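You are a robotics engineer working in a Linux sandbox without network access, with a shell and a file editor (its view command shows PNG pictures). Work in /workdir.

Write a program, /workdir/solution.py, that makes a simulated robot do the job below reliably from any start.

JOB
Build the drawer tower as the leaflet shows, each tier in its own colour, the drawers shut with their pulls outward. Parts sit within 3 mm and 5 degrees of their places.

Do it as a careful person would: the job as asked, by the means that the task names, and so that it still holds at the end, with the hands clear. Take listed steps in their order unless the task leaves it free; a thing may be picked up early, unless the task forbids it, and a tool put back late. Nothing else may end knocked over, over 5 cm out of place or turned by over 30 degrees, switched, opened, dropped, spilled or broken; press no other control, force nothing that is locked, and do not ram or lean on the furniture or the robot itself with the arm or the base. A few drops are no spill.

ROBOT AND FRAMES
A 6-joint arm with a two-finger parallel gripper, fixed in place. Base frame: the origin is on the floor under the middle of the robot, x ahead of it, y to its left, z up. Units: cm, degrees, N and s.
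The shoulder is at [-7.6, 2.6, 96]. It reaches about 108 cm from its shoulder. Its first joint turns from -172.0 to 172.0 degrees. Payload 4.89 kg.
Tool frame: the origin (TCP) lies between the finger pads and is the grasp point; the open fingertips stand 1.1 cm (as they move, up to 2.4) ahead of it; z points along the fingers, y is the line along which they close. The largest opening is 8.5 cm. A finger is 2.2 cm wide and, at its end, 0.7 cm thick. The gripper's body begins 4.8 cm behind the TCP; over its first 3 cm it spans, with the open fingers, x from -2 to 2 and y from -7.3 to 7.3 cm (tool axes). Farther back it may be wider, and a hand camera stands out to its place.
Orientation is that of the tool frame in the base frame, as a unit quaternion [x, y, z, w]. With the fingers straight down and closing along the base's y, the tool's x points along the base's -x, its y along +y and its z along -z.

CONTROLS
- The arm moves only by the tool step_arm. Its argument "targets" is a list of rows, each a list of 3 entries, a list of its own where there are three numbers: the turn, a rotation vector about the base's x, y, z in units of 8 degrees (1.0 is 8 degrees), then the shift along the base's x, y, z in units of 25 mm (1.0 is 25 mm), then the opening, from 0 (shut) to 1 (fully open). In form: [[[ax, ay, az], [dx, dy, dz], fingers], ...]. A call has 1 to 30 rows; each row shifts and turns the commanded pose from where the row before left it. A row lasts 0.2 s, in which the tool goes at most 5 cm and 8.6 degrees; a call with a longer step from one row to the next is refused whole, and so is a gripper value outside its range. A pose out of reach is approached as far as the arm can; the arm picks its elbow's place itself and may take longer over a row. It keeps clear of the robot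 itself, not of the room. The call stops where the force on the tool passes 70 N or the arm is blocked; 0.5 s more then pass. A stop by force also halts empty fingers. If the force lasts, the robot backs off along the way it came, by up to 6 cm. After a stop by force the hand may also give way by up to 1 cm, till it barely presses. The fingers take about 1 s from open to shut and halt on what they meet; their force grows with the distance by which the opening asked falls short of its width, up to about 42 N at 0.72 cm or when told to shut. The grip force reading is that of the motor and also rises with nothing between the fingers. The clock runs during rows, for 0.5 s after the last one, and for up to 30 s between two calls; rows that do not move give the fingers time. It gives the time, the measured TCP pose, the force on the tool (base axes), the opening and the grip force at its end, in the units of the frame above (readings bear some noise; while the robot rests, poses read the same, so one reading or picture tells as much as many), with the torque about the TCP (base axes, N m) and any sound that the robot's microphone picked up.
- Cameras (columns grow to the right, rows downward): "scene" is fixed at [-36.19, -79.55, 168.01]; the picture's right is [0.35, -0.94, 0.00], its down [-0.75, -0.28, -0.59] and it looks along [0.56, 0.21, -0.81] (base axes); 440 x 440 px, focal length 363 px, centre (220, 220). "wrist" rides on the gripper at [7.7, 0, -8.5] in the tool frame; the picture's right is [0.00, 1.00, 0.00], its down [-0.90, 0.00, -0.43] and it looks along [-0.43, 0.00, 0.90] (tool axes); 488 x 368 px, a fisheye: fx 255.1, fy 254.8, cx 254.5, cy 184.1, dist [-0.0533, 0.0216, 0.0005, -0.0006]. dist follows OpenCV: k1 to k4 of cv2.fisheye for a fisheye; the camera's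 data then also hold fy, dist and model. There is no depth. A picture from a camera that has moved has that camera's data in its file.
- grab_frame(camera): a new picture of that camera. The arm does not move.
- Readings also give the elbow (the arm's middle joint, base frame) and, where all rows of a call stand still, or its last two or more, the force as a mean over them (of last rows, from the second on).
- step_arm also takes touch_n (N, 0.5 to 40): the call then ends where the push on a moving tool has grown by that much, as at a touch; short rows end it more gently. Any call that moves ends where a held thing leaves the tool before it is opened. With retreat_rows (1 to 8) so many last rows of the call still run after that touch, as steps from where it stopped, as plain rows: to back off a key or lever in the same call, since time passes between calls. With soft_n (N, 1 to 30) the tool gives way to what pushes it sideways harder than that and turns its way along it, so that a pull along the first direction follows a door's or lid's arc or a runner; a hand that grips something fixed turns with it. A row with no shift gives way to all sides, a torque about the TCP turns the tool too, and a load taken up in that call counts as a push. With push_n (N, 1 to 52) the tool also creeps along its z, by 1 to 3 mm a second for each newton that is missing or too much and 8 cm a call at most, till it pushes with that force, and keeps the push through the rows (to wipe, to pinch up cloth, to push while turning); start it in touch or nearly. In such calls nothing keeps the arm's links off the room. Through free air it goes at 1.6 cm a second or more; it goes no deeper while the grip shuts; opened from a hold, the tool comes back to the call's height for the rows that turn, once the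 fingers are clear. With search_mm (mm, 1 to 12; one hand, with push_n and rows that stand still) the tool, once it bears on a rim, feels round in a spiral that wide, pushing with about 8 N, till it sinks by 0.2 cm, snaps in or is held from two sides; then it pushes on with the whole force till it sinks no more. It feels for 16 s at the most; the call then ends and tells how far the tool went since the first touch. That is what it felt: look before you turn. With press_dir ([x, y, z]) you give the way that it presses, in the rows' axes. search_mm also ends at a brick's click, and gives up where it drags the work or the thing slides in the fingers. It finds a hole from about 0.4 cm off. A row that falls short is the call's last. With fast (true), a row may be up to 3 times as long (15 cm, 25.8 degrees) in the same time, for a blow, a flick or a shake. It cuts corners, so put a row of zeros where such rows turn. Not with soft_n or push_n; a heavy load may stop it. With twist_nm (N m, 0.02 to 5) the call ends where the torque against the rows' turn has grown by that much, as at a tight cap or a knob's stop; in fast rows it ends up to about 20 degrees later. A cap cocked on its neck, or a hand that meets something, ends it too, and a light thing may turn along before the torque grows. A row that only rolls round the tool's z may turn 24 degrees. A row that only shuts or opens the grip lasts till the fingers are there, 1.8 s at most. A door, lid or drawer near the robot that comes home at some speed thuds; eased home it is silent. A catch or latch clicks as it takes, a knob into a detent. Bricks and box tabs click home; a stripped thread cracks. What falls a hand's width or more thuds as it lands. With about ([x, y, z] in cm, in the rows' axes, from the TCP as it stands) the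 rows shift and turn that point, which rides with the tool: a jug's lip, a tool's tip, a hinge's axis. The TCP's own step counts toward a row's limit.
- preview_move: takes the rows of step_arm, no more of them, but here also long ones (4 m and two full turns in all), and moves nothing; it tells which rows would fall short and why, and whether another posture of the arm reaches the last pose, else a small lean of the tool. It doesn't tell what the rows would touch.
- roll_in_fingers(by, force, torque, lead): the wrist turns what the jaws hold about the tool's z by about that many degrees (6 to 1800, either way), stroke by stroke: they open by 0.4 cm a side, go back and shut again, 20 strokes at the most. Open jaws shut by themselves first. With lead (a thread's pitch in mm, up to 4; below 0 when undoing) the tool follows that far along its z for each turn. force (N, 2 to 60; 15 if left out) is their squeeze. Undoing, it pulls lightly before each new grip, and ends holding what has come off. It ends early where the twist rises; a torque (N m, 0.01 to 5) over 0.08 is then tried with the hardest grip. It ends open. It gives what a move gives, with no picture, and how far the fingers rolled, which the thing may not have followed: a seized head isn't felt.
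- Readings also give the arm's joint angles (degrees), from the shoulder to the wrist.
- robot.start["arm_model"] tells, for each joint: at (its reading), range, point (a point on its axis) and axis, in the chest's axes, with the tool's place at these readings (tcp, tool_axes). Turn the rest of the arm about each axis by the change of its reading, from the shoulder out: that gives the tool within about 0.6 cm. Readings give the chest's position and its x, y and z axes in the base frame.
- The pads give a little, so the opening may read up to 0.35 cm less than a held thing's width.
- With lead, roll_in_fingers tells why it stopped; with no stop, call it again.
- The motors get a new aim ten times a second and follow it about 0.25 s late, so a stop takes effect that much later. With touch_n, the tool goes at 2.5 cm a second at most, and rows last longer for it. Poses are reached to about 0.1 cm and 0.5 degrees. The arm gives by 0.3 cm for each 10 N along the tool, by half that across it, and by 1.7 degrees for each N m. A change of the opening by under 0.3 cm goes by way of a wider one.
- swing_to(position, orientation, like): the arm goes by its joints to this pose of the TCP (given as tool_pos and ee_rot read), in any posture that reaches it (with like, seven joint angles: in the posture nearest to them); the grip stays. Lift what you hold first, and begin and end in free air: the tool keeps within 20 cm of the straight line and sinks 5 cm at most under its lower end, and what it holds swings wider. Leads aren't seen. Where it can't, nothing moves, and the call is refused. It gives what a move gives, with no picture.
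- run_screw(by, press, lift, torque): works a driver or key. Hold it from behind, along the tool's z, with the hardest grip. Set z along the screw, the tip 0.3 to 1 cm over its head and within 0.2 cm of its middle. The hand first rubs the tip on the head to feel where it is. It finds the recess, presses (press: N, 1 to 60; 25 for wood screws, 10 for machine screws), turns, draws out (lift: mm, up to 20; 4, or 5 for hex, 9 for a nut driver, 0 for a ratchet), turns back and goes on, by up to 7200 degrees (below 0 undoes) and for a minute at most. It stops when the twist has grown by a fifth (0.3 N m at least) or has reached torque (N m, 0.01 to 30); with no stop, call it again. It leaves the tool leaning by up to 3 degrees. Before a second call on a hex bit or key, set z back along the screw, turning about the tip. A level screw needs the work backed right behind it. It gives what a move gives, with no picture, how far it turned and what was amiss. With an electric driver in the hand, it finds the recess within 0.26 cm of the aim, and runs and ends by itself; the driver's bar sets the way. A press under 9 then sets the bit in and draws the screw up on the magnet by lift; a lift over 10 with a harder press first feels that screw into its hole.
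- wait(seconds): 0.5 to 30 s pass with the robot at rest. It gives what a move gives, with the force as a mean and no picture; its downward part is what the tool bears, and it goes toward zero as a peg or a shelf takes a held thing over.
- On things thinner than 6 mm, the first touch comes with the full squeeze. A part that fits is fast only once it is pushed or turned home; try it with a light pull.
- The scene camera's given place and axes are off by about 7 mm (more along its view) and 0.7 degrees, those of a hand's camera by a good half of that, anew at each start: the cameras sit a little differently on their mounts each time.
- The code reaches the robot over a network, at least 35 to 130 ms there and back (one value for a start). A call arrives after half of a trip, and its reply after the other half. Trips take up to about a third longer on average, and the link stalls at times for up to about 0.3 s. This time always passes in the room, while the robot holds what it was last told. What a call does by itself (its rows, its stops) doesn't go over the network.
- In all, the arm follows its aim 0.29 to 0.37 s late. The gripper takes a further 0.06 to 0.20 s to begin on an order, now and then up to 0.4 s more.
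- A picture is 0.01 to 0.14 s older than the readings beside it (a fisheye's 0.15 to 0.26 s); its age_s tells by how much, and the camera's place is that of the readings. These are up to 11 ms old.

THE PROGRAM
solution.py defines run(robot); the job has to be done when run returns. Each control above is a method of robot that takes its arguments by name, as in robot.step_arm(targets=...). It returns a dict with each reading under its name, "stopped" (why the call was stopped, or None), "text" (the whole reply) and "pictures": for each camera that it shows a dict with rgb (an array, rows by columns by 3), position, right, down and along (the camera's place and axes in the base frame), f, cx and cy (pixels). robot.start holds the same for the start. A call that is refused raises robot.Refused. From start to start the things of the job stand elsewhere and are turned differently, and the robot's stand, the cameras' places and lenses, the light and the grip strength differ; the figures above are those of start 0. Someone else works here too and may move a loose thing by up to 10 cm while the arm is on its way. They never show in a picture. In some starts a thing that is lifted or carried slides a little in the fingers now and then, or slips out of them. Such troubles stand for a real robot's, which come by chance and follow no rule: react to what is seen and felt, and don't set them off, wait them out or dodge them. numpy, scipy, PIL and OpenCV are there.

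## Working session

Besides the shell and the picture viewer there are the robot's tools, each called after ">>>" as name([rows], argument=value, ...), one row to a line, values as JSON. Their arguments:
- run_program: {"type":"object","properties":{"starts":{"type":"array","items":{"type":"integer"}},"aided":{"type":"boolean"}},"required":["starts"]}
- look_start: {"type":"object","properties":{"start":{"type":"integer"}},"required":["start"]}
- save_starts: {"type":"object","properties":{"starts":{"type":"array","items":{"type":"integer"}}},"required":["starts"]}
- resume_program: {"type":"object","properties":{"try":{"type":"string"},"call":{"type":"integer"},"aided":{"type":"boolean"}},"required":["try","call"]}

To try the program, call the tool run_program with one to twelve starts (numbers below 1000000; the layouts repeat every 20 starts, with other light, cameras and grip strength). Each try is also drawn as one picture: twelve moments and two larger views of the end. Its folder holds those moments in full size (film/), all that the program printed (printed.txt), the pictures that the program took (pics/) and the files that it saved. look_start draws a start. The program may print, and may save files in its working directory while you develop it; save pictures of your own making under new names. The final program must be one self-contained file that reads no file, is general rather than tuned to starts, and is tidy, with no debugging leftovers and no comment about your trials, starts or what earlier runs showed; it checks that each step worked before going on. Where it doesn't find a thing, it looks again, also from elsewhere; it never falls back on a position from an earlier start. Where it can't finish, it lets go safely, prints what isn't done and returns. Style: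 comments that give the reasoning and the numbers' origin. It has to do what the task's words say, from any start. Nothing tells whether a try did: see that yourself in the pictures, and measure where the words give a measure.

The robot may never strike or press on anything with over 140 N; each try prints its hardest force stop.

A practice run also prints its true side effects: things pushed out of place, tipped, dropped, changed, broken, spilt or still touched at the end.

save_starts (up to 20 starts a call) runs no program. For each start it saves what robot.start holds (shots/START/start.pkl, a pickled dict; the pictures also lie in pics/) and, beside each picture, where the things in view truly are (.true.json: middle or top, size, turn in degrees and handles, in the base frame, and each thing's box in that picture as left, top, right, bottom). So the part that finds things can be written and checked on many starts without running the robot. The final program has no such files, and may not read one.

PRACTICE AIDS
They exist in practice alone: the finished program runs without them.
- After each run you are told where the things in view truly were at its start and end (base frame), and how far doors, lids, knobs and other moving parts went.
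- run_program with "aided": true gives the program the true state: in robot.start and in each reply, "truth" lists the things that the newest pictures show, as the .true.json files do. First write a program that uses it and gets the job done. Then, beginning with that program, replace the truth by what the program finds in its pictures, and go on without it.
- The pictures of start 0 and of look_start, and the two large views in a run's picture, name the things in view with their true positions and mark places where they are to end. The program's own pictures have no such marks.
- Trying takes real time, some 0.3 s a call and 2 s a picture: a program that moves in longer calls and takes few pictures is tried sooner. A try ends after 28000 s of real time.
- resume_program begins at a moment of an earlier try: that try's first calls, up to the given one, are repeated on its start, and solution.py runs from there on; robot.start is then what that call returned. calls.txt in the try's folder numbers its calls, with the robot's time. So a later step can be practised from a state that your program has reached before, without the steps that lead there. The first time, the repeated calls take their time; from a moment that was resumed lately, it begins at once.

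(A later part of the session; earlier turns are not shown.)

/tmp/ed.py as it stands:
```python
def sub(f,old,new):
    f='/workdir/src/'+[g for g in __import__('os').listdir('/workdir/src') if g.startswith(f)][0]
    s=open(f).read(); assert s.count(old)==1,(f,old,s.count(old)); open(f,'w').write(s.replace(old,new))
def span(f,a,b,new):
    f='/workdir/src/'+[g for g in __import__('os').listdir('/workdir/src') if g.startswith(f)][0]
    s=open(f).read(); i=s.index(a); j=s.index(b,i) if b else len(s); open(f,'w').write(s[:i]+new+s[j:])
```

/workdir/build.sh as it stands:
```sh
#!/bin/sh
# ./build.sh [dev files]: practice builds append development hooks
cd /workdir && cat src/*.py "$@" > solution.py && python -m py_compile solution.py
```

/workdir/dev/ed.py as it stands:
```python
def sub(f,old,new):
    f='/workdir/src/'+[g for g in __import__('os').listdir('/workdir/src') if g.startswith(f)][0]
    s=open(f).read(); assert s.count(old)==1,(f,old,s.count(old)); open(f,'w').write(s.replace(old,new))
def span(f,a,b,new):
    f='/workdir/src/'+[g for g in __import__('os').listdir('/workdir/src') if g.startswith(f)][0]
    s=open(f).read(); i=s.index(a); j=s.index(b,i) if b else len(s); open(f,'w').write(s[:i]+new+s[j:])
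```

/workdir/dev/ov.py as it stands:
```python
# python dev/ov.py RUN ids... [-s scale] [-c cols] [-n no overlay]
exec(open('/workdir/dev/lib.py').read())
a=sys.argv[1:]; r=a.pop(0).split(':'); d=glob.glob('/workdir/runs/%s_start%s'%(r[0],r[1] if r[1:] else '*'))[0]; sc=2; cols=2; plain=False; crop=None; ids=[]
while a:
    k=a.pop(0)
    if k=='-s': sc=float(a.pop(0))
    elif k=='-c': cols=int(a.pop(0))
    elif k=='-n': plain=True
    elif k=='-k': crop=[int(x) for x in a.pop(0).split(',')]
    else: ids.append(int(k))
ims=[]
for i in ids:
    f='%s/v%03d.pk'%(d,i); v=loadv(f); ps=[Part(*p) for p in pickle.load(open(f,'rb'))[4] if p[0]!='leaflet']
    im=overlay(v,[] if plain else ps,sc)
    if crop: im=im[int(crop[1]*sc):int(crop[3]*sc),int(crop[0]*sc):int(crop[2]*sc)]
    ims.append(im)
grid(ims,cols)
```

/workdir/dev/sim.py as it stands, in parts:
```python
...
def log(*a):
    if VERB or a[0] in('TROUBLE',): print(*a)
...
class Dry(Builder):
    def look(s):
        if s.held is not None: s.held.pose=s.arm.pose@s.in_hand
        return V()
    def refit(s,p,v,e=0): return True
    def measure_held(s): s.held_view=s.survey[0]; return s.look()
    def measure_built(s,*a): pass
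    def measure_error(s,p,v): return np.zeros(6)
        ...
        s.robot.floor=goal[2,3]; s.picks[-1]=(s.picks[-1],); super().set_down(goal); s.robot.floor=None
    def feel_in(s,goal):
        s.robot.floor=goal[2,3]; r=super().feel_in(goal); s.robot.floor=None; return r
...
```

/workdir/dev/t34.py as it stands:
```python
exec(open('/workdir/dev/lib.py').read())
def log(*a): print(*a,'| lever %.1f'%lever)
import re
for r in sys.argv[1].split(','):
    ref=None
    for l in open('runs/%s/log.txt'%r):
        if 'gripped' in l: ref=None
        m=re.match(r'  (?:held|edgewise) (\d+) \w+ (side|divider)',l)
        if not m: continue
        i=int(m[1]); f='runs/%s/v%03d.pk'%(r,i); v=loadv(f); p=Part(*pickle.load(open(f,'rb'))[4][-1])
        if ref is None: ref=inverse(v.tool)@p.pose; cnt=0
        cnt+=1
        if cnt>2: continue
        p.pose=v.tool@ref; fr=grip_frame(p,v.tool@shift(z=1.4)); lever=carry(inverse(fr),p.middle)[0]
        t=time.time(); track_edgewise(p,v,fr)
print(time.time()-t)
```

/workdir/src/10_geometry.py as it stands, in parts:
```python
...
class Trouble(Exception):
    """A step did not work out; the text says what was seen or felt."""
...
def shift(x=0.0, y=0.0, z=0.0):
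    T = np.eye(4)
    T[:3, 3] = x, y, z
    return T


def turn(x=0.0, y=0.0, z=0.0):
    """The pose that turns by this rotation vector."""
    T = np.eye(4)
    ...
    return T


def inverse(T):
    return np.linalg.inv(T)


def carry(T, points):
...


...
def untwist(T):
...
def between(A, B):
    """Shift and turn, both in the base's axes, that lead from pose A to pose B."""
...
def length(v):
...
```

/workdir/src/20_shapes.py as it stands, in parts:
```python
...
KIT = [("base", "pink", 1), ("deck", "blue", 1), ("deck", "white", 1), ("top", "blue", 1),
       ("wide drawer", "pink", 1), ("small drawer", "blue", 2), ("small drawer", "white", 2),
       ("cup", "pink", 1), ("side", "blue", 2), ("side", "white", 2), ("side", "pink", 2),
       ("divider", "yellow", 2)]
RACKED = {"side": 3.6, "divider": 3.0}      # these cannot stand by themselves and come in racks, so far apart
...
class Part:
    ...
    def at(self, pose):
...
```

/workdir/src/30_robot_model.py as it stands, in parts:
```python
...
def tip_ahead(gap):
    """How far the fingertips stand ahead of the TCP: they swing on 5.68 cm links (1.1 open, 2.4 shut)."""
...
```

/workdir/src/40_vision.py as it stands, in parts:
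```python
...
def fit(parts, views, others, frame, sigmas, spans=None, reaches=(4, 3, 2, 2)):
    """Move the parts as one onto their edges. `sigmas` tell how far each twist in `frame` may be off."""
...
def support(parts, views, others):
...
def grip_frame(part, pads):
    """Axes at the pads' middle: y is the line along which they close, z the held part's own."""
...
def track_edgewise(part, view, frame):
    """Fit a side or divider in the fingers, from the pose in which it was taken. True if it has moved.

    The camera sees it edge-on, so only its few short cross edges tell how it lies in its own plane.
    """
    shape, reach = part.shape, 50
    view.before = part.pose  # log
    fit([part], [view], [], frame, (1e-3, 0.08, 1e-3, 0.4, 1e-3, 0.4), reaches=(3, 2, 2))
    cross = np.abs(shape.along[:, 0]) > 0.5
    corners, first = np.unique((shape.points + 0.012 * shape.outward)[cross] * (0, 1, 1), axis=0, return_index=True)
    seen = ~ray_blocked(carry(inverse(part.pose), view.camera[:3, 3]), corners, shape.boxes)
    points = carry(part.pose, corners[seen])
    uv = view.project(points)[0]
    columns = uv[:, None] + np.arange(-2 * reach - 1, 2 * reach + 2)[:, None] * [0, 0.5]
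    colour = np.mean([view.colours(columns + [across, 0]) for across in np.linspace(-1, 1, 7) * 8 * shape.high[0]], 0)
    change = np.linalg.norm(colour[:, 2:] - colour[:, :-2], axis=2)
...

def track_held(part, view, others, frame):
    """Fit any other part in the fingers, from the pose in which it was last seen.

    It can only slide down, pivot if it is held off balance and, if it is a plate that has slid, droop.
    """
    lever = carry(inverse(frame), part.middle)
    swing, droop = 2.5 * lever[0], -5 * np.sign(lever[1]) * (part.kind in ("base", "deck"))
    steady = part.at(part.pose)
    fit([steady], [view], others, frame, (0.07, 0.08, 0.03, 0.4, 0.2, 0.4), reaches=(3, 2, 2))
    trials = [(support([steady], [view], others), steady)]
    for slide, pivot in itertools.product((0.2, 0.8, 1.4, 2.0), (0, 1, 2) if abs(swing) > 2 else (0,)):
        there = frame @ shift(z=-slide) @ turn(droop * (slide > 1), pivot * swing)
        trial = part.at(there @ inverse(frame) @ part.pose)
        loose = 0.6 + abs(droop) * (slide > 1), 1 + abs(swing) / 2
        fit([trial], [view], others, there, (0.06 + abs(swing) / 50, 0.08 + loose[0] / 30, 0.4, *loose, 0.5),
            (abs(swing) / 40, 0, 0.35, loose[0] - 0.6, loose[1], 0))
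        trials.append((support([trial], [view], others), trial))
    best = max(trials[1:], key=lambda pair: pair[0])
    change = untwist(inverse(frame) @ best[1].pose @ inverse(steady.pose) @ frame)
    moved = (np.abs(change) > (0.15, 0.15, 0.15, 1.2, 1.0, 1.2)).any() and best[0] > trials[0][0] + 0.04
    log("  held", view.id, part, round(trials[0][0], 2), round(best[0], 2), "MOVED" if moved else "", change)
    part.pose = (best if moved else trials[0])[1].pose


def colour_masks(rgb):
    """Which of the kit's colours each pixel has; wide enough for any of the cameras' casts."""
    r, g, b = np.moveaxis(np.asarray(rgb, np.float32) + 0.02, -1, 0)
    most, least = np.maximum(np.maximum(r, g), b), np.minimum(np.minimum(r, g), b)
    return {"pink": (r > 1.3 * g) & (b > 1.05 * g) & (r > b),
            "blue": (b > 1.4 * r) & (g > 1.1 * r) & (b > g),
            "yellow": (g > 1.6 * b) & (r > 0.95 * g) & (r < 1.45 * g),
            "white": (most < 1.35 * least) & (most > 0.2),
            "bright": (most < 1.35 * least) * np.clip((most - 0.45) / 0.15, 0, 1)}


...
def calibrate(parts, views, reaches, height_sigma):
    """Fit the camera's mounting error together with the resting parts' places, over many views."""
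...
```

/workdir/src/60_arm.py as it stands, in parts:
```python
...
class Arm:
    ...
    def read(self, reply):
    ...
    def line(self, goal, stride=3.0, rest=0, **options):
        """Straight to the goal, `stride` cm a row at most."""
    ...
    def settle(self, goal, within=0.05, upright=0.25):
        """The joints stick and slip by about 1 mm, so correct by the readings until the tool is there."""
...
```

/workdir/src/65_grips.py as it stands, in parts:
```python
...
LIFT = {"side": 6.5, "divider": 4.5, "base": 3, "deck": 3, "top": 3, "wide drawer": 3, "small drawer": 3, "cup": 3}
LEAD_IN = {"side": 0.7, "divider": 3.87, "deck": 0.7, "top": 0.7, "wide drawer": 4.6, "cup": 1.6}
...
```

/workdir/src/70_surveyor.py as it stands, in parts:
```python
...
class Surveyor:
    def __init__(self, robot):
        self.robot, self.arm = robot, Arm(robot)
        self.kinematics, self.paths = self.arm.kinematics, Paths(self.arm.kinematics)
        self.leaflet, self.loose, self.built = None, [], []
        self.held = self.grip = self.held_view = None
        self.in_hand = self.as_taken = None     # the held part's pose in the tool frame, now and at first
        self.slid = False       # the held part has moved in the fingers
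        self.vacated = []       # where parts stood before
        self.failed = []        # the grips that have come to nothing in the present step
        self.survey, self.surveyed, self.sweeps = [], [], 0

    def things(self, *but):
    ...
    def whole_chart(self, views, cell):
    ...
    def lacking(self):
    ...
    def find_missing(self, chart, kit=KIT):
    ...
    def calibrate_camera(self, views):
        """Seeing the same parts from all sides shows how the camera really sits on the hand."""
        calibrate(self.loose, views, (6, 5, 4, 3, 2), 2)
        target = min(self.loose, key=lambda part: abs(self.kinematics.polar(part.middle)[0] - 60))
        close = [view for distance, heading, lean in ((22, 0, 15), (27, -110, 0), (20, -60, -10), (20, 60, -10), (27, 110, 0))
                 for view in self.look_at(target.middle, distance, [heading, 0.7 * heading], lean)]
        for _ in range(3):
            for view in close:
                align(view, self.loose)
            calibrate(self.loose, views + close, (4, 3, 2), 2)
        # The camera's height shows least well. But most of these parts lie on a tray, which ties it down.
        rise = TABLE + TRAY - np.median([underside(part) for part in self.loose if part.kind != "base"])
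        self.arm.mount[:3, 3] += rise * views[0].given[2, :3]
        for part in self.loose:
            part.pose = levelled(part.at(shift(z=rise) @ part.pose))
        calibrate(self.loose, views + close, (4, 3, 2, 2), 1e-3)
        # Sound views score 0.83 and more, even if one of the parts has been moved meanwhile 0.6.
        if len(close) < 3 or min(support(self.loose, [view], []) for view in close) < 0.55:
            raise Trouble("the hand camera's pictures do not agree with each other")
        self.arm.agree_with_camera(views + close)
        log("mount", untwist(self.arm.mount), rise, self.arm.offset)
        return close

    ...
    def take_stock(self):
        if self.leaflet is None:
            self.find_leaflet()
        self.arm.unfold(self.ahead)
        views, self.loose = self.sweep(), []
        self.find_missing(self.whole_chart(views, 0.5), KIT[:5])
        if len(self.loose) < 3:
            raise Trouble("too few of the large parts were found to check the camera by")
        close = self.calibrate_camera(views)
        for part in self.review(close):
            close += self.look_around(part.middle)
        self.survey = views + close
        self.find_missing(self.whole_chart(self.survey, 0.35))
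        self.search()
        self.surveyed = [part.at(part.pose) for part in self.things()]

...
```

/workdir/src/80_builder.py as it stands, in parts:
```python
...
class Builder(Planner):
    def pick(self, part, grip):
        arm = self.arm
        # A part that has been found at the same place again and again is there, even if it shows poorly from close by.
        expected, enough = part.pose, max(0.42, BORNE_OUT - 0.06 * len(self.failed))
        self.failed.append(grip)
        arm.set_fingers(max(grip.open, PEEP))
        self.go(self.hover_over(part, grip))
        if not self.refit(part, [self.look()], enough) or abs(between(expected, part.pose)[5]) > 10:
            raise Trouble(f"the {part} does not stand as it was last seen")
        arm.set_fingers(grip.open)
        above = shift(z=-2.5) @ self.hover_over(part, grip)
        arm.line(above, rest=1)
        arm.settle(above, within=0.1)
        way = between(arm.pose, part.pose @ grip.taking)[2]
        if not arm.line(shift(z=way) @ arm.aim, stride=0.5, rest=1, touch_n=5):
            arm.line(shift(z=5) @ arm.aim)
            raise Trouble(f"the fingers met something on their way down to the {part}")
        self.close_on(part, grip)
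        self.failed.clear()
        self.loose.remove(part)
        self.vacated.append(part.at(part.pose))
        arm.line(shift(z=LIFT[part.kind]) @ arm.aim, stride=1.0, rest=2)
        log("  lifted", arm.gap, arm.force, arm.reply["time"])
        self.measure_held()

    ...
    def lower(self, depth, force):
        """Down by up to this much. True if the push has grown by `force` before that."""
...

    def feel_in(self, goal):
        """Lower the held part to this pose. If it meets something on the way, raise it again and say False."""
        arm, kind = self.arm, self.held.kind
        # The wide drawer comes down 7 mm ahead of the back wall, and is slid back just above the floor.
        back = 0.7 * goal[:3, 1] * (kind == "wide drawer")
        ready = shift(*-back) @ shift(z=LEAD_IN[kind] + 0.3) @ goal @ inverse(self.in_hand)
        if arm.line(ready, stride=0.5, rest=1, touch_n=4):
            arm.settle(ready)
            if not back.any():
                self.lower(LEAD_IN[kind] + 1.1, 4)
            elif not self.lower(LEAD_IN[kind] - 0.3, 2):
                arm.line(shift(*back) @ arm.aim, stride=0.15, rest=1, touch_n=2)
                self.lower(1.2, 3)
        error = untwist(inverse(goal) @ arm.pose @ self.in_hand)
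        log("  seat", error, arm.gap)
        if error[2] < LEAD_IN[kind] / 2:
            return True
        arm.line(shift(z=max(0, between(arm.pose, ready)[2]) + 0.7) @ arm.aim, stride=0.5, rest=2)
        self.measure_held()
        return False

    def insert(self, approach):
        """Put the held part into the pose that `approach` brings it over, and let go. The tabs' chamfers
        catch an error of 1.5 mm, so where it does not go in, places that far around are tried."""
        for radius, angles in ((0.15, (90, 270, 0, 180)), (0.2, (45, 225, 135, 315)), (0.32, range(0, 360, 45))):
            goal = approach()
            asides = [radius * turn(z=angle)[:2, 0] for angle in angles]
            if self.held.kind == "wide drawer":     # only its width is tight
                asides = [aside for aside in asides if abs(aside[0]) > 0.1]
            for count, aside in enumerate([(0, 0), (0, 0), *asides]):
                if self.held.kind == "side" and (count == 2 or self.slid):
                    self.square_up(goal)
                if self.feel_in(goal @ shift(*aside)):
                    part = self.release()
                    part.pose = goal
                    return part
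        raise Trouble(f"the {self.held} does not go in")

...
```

```bash
cd /workdir && python - <<'X'
exec(open('/workdir/dev/ed.py').read())
sub('70','''        # Sound views score 0.83 and more, even if one of the parts has been moved meanwhile 0.6.
        if len(close) < 3 or min(support(self.loose, [view], []) for view in close) < 0.55:''','''        # With the camera well placed, these views score 0.8 and more.
        if len(close) < 3 or min(support(self.loose, [view], []) for view in close) < 0.7:''')
sub('70','''        calibrate(self.loose, views, (6, 5, 4, 3, 2), 2)
        target''','''        target''')
sub('70','''        self.find_missing(self.whole_chart(views, 0.5), KIT[:5])
        if len(self.loose) < 3:''','''        for _ in range(2):      # the first parts found already show most of the camera's error
            if set(self.lacking()) & {entry[:2] for entry in KIT[:5]}:
                self.find_missing(self.whole_chart(views, 0.5), KIT[:5])
                calibrate(self.loose, views, (6, 5, 4, 3, 2), 2)
        if len(self.loose) < 3:''')
sub('40',"fit([part], [view], [], frame, (1e-3, 0.08, 1e-3, 0.4, 1e-3, 0.4), reaches=(3, 2, 2))","fit([part], [view], [], frame, (1e-3, 0.08, 1e-3, 0.5, 1e-3, 0.4), (0, 0.17, 0, 0, 0, 0), (3, 2, 2))")
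X
sed -n '/STEP 2 /,/STEP 4/p;/STEP 7 /,/STEP 8/p;/STEP 13/,/STEP 15/p' runs/030_start18/log.txt | cut -c1-150; sed -n '/STEP 16/,$p' runs/030_start18/log.txt | cut -c1-150 | head -50
```

```text
STEP 2 ('side', 'pink') 179.7 call 82
plan pink side 5.0 [ -75.76   84.78   18.16  132.9   132.11 -130.68] [-89.54  42.6  129.48 218.86  69.81 162.03]
  refit 23 pink side 0.91 0.0 [ 0.05 -0.07  0.   -0.    0.   -0.3 ]
  gripped 0.89 24.3 [ 0.12 -0.35 -0.23] [-0.14 -0.06 -0.03 -0.4   0.33  0.13]
  lifted 0.89 [0.13 0.06 0.  ] 204.3
  edgewise 24 pink side 7 4.1 [0.   0.05 0.  ]  [0.03 0.07 0.13]
  edgewise 25 pink side 7 4.1 [0.03 0.05 0.  ]  [0.05 0.03 0.19]
  track 25 pink base 0.78 [ 0.04 -0.07  0.18]
  seat [-0.05 -0.04  0.6  -0.3   0.19 -0.17] 0.93
  edgewise 26 pink side 7 4.0 [0.   0.05 0.  ]  [0.06 0.01 0.15]
  seat [ 0.06  0.17  0.74  0.02 -0.33  0.34] 0.93
  edgewise 27 pink side 7 4.2 [0.   0.05 0.  ]  [0.02 0.02 0.11]
  stood [-0.12 -0.07  0.04 -0.34  0.17  0.03]
  gripped 0.94 24.3 [ 0.05 -0.09 -0.16] [-0.06  0.07 -0.02  0.02 -0.12 -0.05]
  edgewise 28 pink side 7 3.9 [ 0.03 -0.2  -0.28]  [0.02 0.03 0.1 ]
  seat [ 0.05 -0.03  0.68 -0.03 -0.09 -0.02] 0.94
  edgewise 29 pink side 7 3.8 [-0.03 -0.2  -0.55]  [0.03 0.02 0.21]
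  seat [-0.02 -0.17  0.67 -0.04 -0.09  0.09] 0.94
  edgewise 30 pink side 7 3.9 [-0.03 -0.2  -0.55]  [0.06 0.02 0.2 ]
  seat [-0.15  0.06  0.01 -0.25 -0.05 -0.29] 0.94
  track 31 pink base 0.83 [-0.02  0.02  0.12]
  check 31 pink side 0.85 [ 0.01  0.05  0.02  0.11  0.   -0.16]
STEP 3 ('wide drawer', 'pink') 287.5 call 156
plan pink wide drawer 0.0 [-58.39  47.36  72.92 120.28  90.     4.39] [-76.05  27.46 108.62 136.08  90.    76.41]
  refit 32 pink wide drawer 0.84 12.6 [-0.01  0.05  0.03  0.    0.   -0.02]
  gripped 0.27 20.2 [ 0.07 -0.15 -0.24] [-0.05 -0.02  0.02 -0.26  0.02  0.03]
  lifted 0.27 [-0.27  0.21 -0.98] 308.9
  held 33 pink wide drawer 0.72 0.72  [-0.    0.   -0.01  0.02  0.   -0.02]
  held 34 pink wide drawer 0.68 0.71  [ 0.    0.03 -0.06 -0.15  0.31 -0.13]
  track 34 pink base 0.85 [-0.02  0.12  0.48]
  seat [ 0.04 -0.64  4.65  0.35  0.06 -0.25] 0.27
  held 35 pink wide drawer 0.74 0.74  [ 0.01  0.02 -0.02 -0.14 -0.13  0.03]
  seat [ 0.02 -0.07  0.1   0.19  0.14  0.12] 0.27
  track 36 pink base 0.89 [ 0.02 -0.02 -0.03]
  check 36 pink wide drawer 0.89 [ 0.04 -0.05  0.05  0.03  0.08  0.24]
STEP 4 ('divider', 'yellow') 344.0 call 193
STEP 7 ('side', 'white') 478.9 call 281
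plan white side 0.0 [-90.49  71.44  25.53  96.97  90.    46.44] [-68.95  28.9   97.72 126.62  90.    -6.74]
  refit 50 white side 0.84 0.0 [ 0.12  0.04  0.   -0.    0.   -0.45]
  gripped 0.92 24.6 [ 2.34 -1.61 -0.16] [ 0.07  0.21 -0.15 -0.04  0.11 -0.17]
  lifted 0.88 [ 0.27  0.02 -0.3 ] 497.7
  edgewise 51 white side 8 4.0 [ 0.05 -0.2  -0.3 ]  [-0.   -0.02 -0.13]
  edgewise 52 white side 8 3.9 [ 0.03 -0.15 -0.44]  [-0.02 -0.01  0.04]
  track 52 white deck 0.83 [0.   0.09 0.02]
  seat [ 0.03  0.03  0.72 -0.17  0.09  0.13] 0.88
  edgewise 53 white side 8 3.9 [ 0.03 -0.15 -0.59]  [-0.03  0.1   0.04]
  seat [ 0.02  0.04  0.73  0.01 -0.1   0.13] 0.88
  edgewise 54 white side 8 3.9 [ 0.03 -0.15 -0.44]  [-0.06  0.04 -0.  ]
  stood [-0.04 -0.02  0.04  0.01 -0.16  0.09]
  gripped 0.87 24.9 [0.25 0.35 0.01] [ 0.13  0.09 -0.01  0.14 -0.22  0.09]
  edgewise 55 white side 8 3.5 [-0.03  0.5   0.48] MOVED [-0.04  0.03  0.01]
  seat [-0.   -0.1   0.7  -0.    0.14 -0.32] 0.87
  edgewise 56 white side 8 3.6 [ 0.1  -0.15 -0.16]  [-0.01  0.12 -0.03]
  seat [-0.06  0.02  0.04  0.18 -0.03 -0.36] 0.87
  track 57 white deck 0.67 [-0.05 -0.07 -0.12]
  check 57 white side 0.74 [-0.   -0.15  0.02 -0.42 -0.06 -0.09]
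STEP 8 ('side', 'white') 558.0 call 339
STEP 13 ('small drawer', 'white') 784.5 call 476
plan white small drawer 1.5 [ -74.19   70.     30.78   95.29   81.63 -123.44] [-73.56  23.17 112.76 145.74  88.03 -11.22]
  refit 80 white small drawer 0.08 3.9 [-0.4   0.29  0.    0.    0.    1.04]
TROUBLE the white small drawer does not stand as it was last seen call 479 791.5
  track 81 white deck 0.8 [-0.06 -0.07  0.16]
  refit 83 white small drawer 0.12 7.7 [-0.14  0.79 -0.   -0.   -0.   -1.84]
  refit 84 white small drawer 0.77 7.3 [ 0.02  0.01 -0.   -0.    0.    0.04]
around [ 45.78 -78.23  77.  ] 3 lacking []
search: lacking []
plan white small drawer 2.5 [ -79.64   63.03   44.48   94.68   74.53 -130.49] [-74.56  22.05 120.5  162.11  85.74 -11.82]
  refit 86 white small drawer 0.87 11.7 [ 0.02  0.05  0.01  0.   -0.   -0.09]
  gripped 5.8 24.9 [-0.02  0.27  0.21] [ 0.04 -0.09 -0.12  0.18  0.21  0.08]
  lifted 5.8 [-0.04  0.45 -0.25] 831.5
  held 87 white small drawer 0.73 0.78  [ 0.06  0.01 -0.02 -0.06 -0.56 -0.13]
  track 88 white deck 0.74 [0.03 0.03 0.05]
  held 89 white small drawer 0.76 0.78  [ 0.01  0.   -0.01 -0.12 -0.08 -0.01]
  slid [-0.02 -8.21  0.4   0.08 -0.16  0.3 ] [-1.1  0.4 -0.7]
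  slid [ 0.04 -2.85  0.48  0.02 -0.06  0.32] [ 0.7  0.6 -0.2]
  pushed  0.03 [ 0.2 -0.1 -0.8]
  track 90 white deck 0.7 [-0.04 -0.07  0.11]
  check 90 white small drawer 0.68 [ 0.1  -0.03  0.02 -0.28  0.05  0.4 ]
STEP 14 ('small drawer', 'white') 906.6 call 524
  refit 91 white small drawer 0.9 9.1 [ 0.04  0.04  0.02  0.   -0.    0.02]
  gripped 5.77 24.4 [0.29 0.2  2.41] [-0.19 -0.09  0.05 -0.21  0.15  0.1 ]
  lifted 5.77 [ 0.06  0.1  -0.51] 924.8
  held 92 white small drawer 0.75 0.75  [ 0.    0.   -0.    0.07  0.    0.01]
  held 93 white small drawer 0.74 0.72  [ 0.04  0.   -0.03 -0.05 -0.36 -0.08]
  refit 94 white small drawer 0.86 11.3 [-0.07 -0.01  0.01  0.   -0.   -0.1 ]
STEP 14 ('small drawer', 'white') 949.5 call 547
plan white small drawer 1.5 [ -77.34   59.18   52.47  105.67   81.97 -126.91] [-79.95  23.08 112.8  145.39  86.91 -17.85]
  refit 95 white small drawer 0.85 13.8 [ 0.02  0.01 -0.    0.   -0.   -0.1 ]
  gripped 5.8 24.4 [-0.09  0.05  0.18] [-0.03 -0.02 -0.03  0.2   0.05 -0.1 ]
  lifted 5.8 [-0.06  0.02 -0.4 ] 962.8
  held 96 white small drawer 0.79 0.83  [ 0.03  0.01 -0.02  0.01 -0.32 -0.05]
  track 97 white deck 0.78 [0.03 0.01 0.04]
  held 98 white small drawer 0.75 0.75  [ 0.01 -0.   -0.01  0.04 -0.22  0.05]
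  slid [-0.02 -8.28  0.24  0.25 -0.03 -0.02] [-0.6  0.3 -0.3]
  slid [ 0.07 -3.18  0.36  0.25 -0.03 -0.02] [-0.7  1.1 -0.6]
  pushed stopped in row 8: the force on -0.04 [ 0.6  0.  -0.5]
  track 99 white deck 0.76 [ 0.01 -0.04 -0.1 ]
  check 99 white small drawer 0.59 [ 0.03  0.12  0.    0.31 -0.12 -0.11]
STEP 15 ('small drawer', 'blue') 1008.5 call 582
STEP 16 ('small drawer', 'blue') 1070.5 call 617
  refit 105 blue small drawer 0.8 18.8 [ 0.06  0.03  0.03 -0.    0.   -0.33]
  gripped 5.83 24.6 [0.23 0.15 0.25] [-0.11 -0.16  0.03 -0.04  0.11 -0.05]
  lifted 5.83 [ 0.    0.23 -0.48] 1087.5
  held 106 blue small drawer 0.7 0.75  [ 0.02  0.01 -0.   -0.09 -0.3   0.14]
  held 107 blue small drawer 0.75 0.75  [ 0.    0.   -0.01  0.06  0.04  0.04]
  refit 108 blue small drawer 0.84 21.7 [-0.01  0.04  0.03 -0.    0.    0.03]
STEP 16 ('small drawer', 'blue') 1104.3 call 639
plan blue small drawer 0.5 [-90.93  39.37  91.91 131.28  90.    46.2 ] [-78.61  21.64 101.25 122.89  90.   -16.3 ]
  refit 109 blue small drawer 0.86 24.3 [ 0.02 -0.02  0.03  0.    0.   -0.17]
  gripped 5.83 25.3 [-0.22  0.09 -0.01] [-0.15  0.14 -0.1  -0.24 -0.34 -0.25]
  lifted 5.83 [ 0.02 -0.14 -0.59] 1124.5
  held 110 blue small drawer 0.48 0.55 MOVED [ 0.2  -0.   -0.21  0.8   3.21 -0.52]
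  track 111 blue deck 0.85 [ 0.02 -0.05 -0.13]
  held 112 blue small drawer 0.57 0.61  [ 0.23  0.05 -0.45 -0.38 -2.69  0.68]
  slid [-0.06 -9.24  0.2   0.17  0.03  0.01] [-0.5  2.6 -0.3]
  held 113 blue small drawer 0.59 0.73 MOVED [ 0.04 -0.02 -0.12  0.17 -2.49  0.54]
  slid [-0.1  -9.25  0.34  0.    0.15 -0.13] [-0.2  2.3 -0.5]
  held 114 blue small drawer 0.72 0.7  [ 0.01 -0.   -0.    0.09 -0.09  0.1 ]
  slid [-0.08 -9.16  0.57  0.13 -0.08  0.07] [-1.5  2.3 -0.1]
  held 115 blue small drawer 0.69 0.69  [-0.01  0.01  0.02  0.3   0.23 -0.08]
  slid [-0.12 -9.22  0.26  0.16  0.05  0.16] [-0.1  0.7 -0.1]
  held 116 blue small drawer 0.7 0.71  [-0.01  0.01  0.02  0.35  0.38 -0.1 ]
  slid [-0.   -9.26  0.24  0.1   0.26 -0.21] [-0.3  0.3 -0.2]
  held 117 blue small drawer 0.66 0.65  [-0.01  0.01  0.02  0.28  0.57 -0.13]
  slid [-0.36 -9.24  0.26  0.1   0.05  0.17] [-0.3  1.7  0. ]
  held 118 blue small drawer 0.66 0.66  [ 0.    0.   -0.    0.01 -0.   -0.02]
  slid [-0.1  -9.3   0.57  0.01  0.03  0.07] [-1.5  0.8 -0.2]
TROUBLE the blue small drawer catches on the tower call 714 1209.2
  held 119 blue small drawer 0.56 0.61 MOVED [ 0.06 -0.   -0.04 -0.19 -1.07 -0.  ]
  refit 120 blue small drawer 0.92 34.6 [ 0.22  0.11  0.03 -0.    0.   -0.07]
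  track 121 blue deck 0.83 [-0.03  0.07  0.23]
  refit 125 blue small drawer 0.91 38.0 [-0.07 -0.2  -0.   -0.   -0.    0.94]
around [ 25.57 -44.63  77.  ] 3 lacking []
search: lacking []
plan blue small drawer 0.5 [-90.8   39.38  91.9  131.28  90.    45.74] [-78.6   21.68 101.19 122.87  90.   -16.38]
  refit 126 blue small drawer 0.82 40.0 [ 0.09  0.2   0.03 -0.    0.   -1.12]
  gripped 5.78 23.9 [ 0.02 -0.35 -0.08] [-0.02 -0.03 -0.    0.11  0.04 -0.03]
  lifted 5.78 [-0.13  0.21 -0.59] 1271.9
  held 127 blue small drawer 0.49 0.66  [ 0.11  0.03 -0.05 -0.05 -0.78 -0.25]
  track 128 blue deck 0.84 [0.07 0.02 0.01]
  held 129 blue small drawer 0.65 0.83  [ 0.09 -0.01 -0.08  0.13 -0.69  0.08]
  slid [-0.02 -9.6   0.25 -0.09  0.2  -0.29] [-0.7  1.5 -0.7]
  held 130 blue small drawer 0.74 0.88  [ 0.04 -0.02 -0.05 -0.02 -0.54  0.12]
  slid [-0.26 -8.2   0.38 -0.13  0.19  0.04] [-1.6  0.5 -0.2]
  slid [-0.11 -3.79  0.39 -0.13  0.2   0.14] [-0.2 -0.7 -0.6]
```

```bash
cd /workdir && python dev/ov.py 030:18 110 112 114 127 129 130 -s 2 -c 3 -k 90,40,420,368
```

```text
(no output)
```

View /workdir/v/a.png

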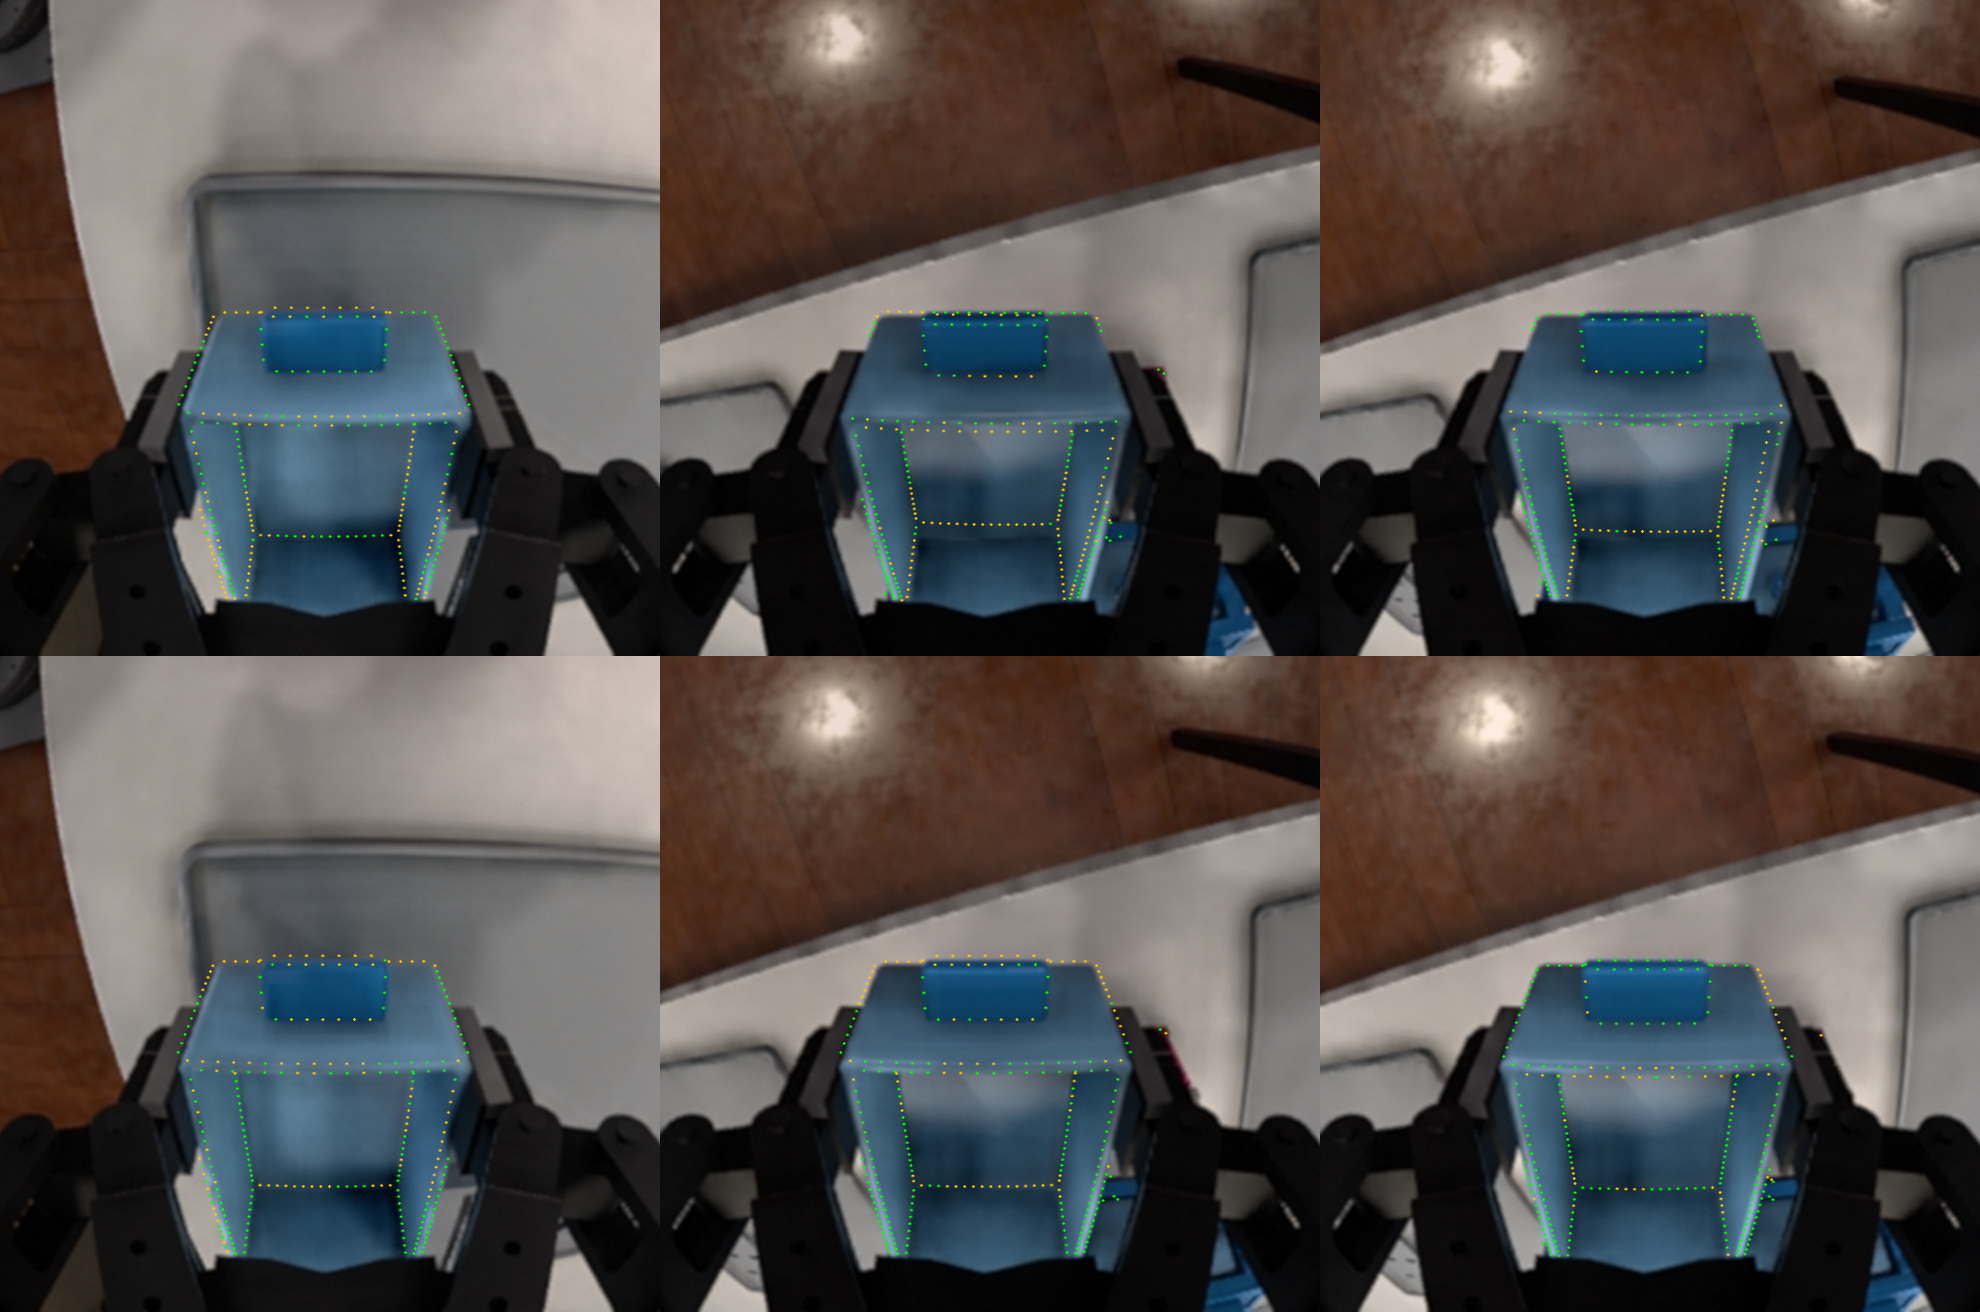

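```bash
cd /workdir && python - <<'X'
exec(open('/workdir/dev/ed.py').read())
span('40',"def track_held(","def colour_masks",'''def track_held(part, view, others, frame, usual):
    """Fit any other part in the fingers, from the pose in which it was last seen and had the `usual` support.

    It can only slide down, pivot if it is held off balance and, if it is a plate that has slid, droop.
    """
    lever = carry(inverse(frame), part.middle)
    swing, droop = 2.5 * lever[0], -5 * np.sign(lever[1]) * (part.kind in ("base", "deck"))
    steady = part.at(part.pose)
    fit([steady], [view], others, frame, (0.04, 0.05, 0.03, 0.4, 0.2, 0.3), reaches=(3, 2, 2))
    trials = [(support([steady], [view], others) + 0.05, steady)]
    slides = (0.2, 0.8, 1.4, 2.0) if trials[0][0] < usual else ()
    for slide, pivot in itertools.product(slides, (0, 1, 2) if abs(swing) > 2 else (0,)):
        there = frame @ shift(z=-slide) @ turn(droop * (slide > 1), pivot * swing)
        trial = part.at(there @ inverse(frame) @ part.pose)
        loose = 0.6 + abs(droop) * (slide > 1), 1 + abs(swing) / 2
        fit([trial], [view], others, there, (0.04 + abs(swing) / 80, 0.06 + loose[0] / 30, 0.4, *loose, 0.5),
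            (abs(swing) / 80, 0, 0.35, loose[0] - 0.6, loose[1], 0))
        trials.append((support([trial], [view], others), trial))
    best = max(trials, key=lambda pair: pair[0])
    log("  held", view.id, part, round(usual, 2), round(trials[0][0] - .05, 2), round(best[0], 2), "" if best is trials[0] else "MOVED", untwist(inverse(frame) @ best[1].pose @ inverse(part.pose) @ frame))
    part.pose = best[1].pose


''')
span('70',"    def measure_held(","    def measure_built(",'''    def measure_held(self, resting=False):
        """Take a picture and see how the part lies in the fingers; returns the picture."""
        view, part, tool, others = self.look(), self.held, self.arm.pose, self.things()
        pads = tool @ shift(z=tip_ahead(self.grip.width) - 1)
        if part.kind in RACKED:
            part.pose = tool @ self.as_taken
            self.slid = track_edgewise(part, view, grip_frame(part, pads))
        elif resting:       # not lifted yet, so it is still level
            fit([part], [view], others, grip_frame(part, pads), (0.15, 0.1, 0.05, 0.3, 0.15, 0.5), (0.3, 0.15, 0, 0, 0, 0), (3, 2, 2))
            log("  taken", view.id, part, untwist(inverse(self.in_hand) @ inverse(tool) @ part.pose))
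        else:
            track_held(part, view, others, grip_frame(part, pads), self.usual)
        score = support([part], [view], others)
        if score < 0.3:
            raise Trouble(f"the {part} is not seen in the fingers")
        self.in_hand, self.held_view, self.usual = inverse(tool) @ part.pose, view, score if resting else self.usual
        return view

''')
sub('70',"        self.slid = False ","        self.usual = 1.0        # how well its edges showed when it was taken\n        self.slid = False ")
sub('80','''        self.vacated.append(part.at(part.pose))
        arm.line(shift(z=LIFT''','''        self.vacated.append(part.at(part.pose))
        if part.kind not in RACKED:
            self.measure_held(resting=True)
        arm.line(shift(z=LIFT''')
span('80',"    def feel_in(","    def insert(",'''    def feel_in(self, goal):
        """Lower the held part to this pose. If it meets something on the way, raise it again and say False."""
        arm, kind, home = self.arm, self.held.kind, goal @ inverse(self.in_hand)
        # The wide drawer comes down 7 mm ahead of the back wall, and is slid back just above the floor.
        back = 0.7 * goal[:3, 1] * (kind == "wide drawer")
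        ready = shift(*-back) @ shift(z=LEAD_IN[kind] + 0.3) @ home

        def height():
            return -between(arm.pose, home)[2]

        target = ready
        for _ in range(3 * arm.line(ready, stride=0.5, rest=1, touch_n=4)):
            arm.settle(target)
            if not back.any():
                self.lower(height() + 0.8, 4)
            elif not self.lower(height() - 0.6, 2):
                arm.line(shift(*back) @ arm.aim, stride=0.15, rest=1, touch_n=2)
                self.lower(1.2, 3)
            log("  seat", untwist(inverse(goal) @ arm.pose @ self.in_hand), arm.gap)
            if height() < LEAD_IN[kind] / 2:
                return True
            # The joints lag unevenly as they start, so it may have strayed. It now barely presses and can be slid over.
            target = shift(z=between(ready, arm.pose)[2] + 0.03) @ ready
            if length(between(arm.pose, target)[:2]) < 0.06:
                break
        arm.line(shift(z=max(0, between(arm.pose, ready)[2]) + 0.7) @ arm.aim, stride=0.5, rest=2)
        self.measure_held()
        return False

''')
X
sed -i 's/def measure_held(s): /def measure_held(s,resting=0): /' dev/sim.py; ./build.sh dev/hook.py; python dev/t34.py 030_start2,030_start18 | cut -c1-120 | head -24
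```

```text
  edgewise 019 pink side 8 5.2 [ 0.03 -0.1  -0.22]  [-0.13 -0.29 -0.1 ] | lever 0.4
  edgewise 020 pink side 8 5.9 [ 0.03 -0.05  0.  ]  [-0.1  -0.2  -0.33] | lever 0.4
  edgewise 022 pink side 8 5.1 [-0.03 -0.1  -0.24]  [-0.13 -0.24 -0.45] | lever 0.5
  edgewise 029 pink side 8 5.3 [-0.05 -0.15  0.  ]  [-0.1  -0.38 -0.19] | lever 0.6
  edgewise 030 pink side 8 5.4 [-0.03 -0.1   0.25]  [-0.13 -0.1  -0.48] | lever 0.6
  edgewise 019 pink side 8 4.7 [0.05 0.   0.22]  [ 0.01 -0.34 -0.39] | lever 0.4
  edgewise 020 pink side 8 5.2 [ 0.05  0.   -0.44]  [-0.02 -0.24  0.  ] | lever 0.4
  edgewise 024 pink side 7 4.1 [0.   0.05 0.  ]  [0.03 0.11 0.13] | lever -0.7
  edgewise 025 pink side 7 4.0 [0.03 0.05 0.  ]  [0.05 0.08 0.17] | lever -0.7
  edgewise 028 pink side 7 4.0 [ 0.03 -0.2  -0.57]  [0.02 0.05 0.1 ] | lever -0.8
  edgewise 029 pink side 7 3.8 [-0.03 -0.2  -0.57]  [0.03 0.04 0.2 ] | lever -0.8
  edgewise 038 yellow divider 3 5.5 [ 0.05  0.05 -0.16]  [-0.04 -0.03 -0.06] | lever -0.1
  edgewise 039 yellow divider 3 3.6 [0.1  0.05 0.32]  [-0.02 -0.    0.12] | lever -0.1
  edgewise 042 yellow divider 3 4.9 [ 0.1   0.05 -0.41]  [-0.02 -0.01 -0.03] | lever 0.0
  edgewise 043 yellow divider 3 3.4 [ 0.07  0.05 -0.27]  [-0.01  0.05 -0.  ] | lever 0.0
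  edgewise 051 white side 8 4.0 [ 0.05 -0.2  -0.3 ]  [-0.   -0.15 -0.11] | lever -0.1
  edgewise 052 white side 8 3.9 [ 0.03 -0.15 -0.44]  [-0.02 -0.    0.04] | lever -0.1
  edgewise 055 white side 8 3.5 [-0.03  0.5   0.48] MOVED [-0.04  0.09 -0.01] | lever -0.1
  edgewise 056 white side 8 3.6 [ 0.05 -0.15 -0.48]  [-0.02  0.17 -0.03] | lever -0.1
  edgewise 059 white side 8 5.0 [ 0.05 -0.05  0.  ]  [-0.04  0.1  -0.25] | lever 0.1
  edgewise 060 white side 8 5.0 [ 0.03 -0.1  -0.32]  [-0.    0.04 -0.11] | lever 0.1
  edgewise 068 blue side 8 3.8 [ 0.   -0.1  -0.56]  [-0.03  0.08 -0.2 ] | lever -0.0
  edgewise 069 blue side 8 3.9 [ 0.03 -0.15 -0.42]  [-0.01 -0.32 -0.01] | lever -0.0
  edgewise 072 blue side 8 4.5 [0.03 0.   0.  ]  [-0.03 -0.21 -0.02] | lever 0.0
```

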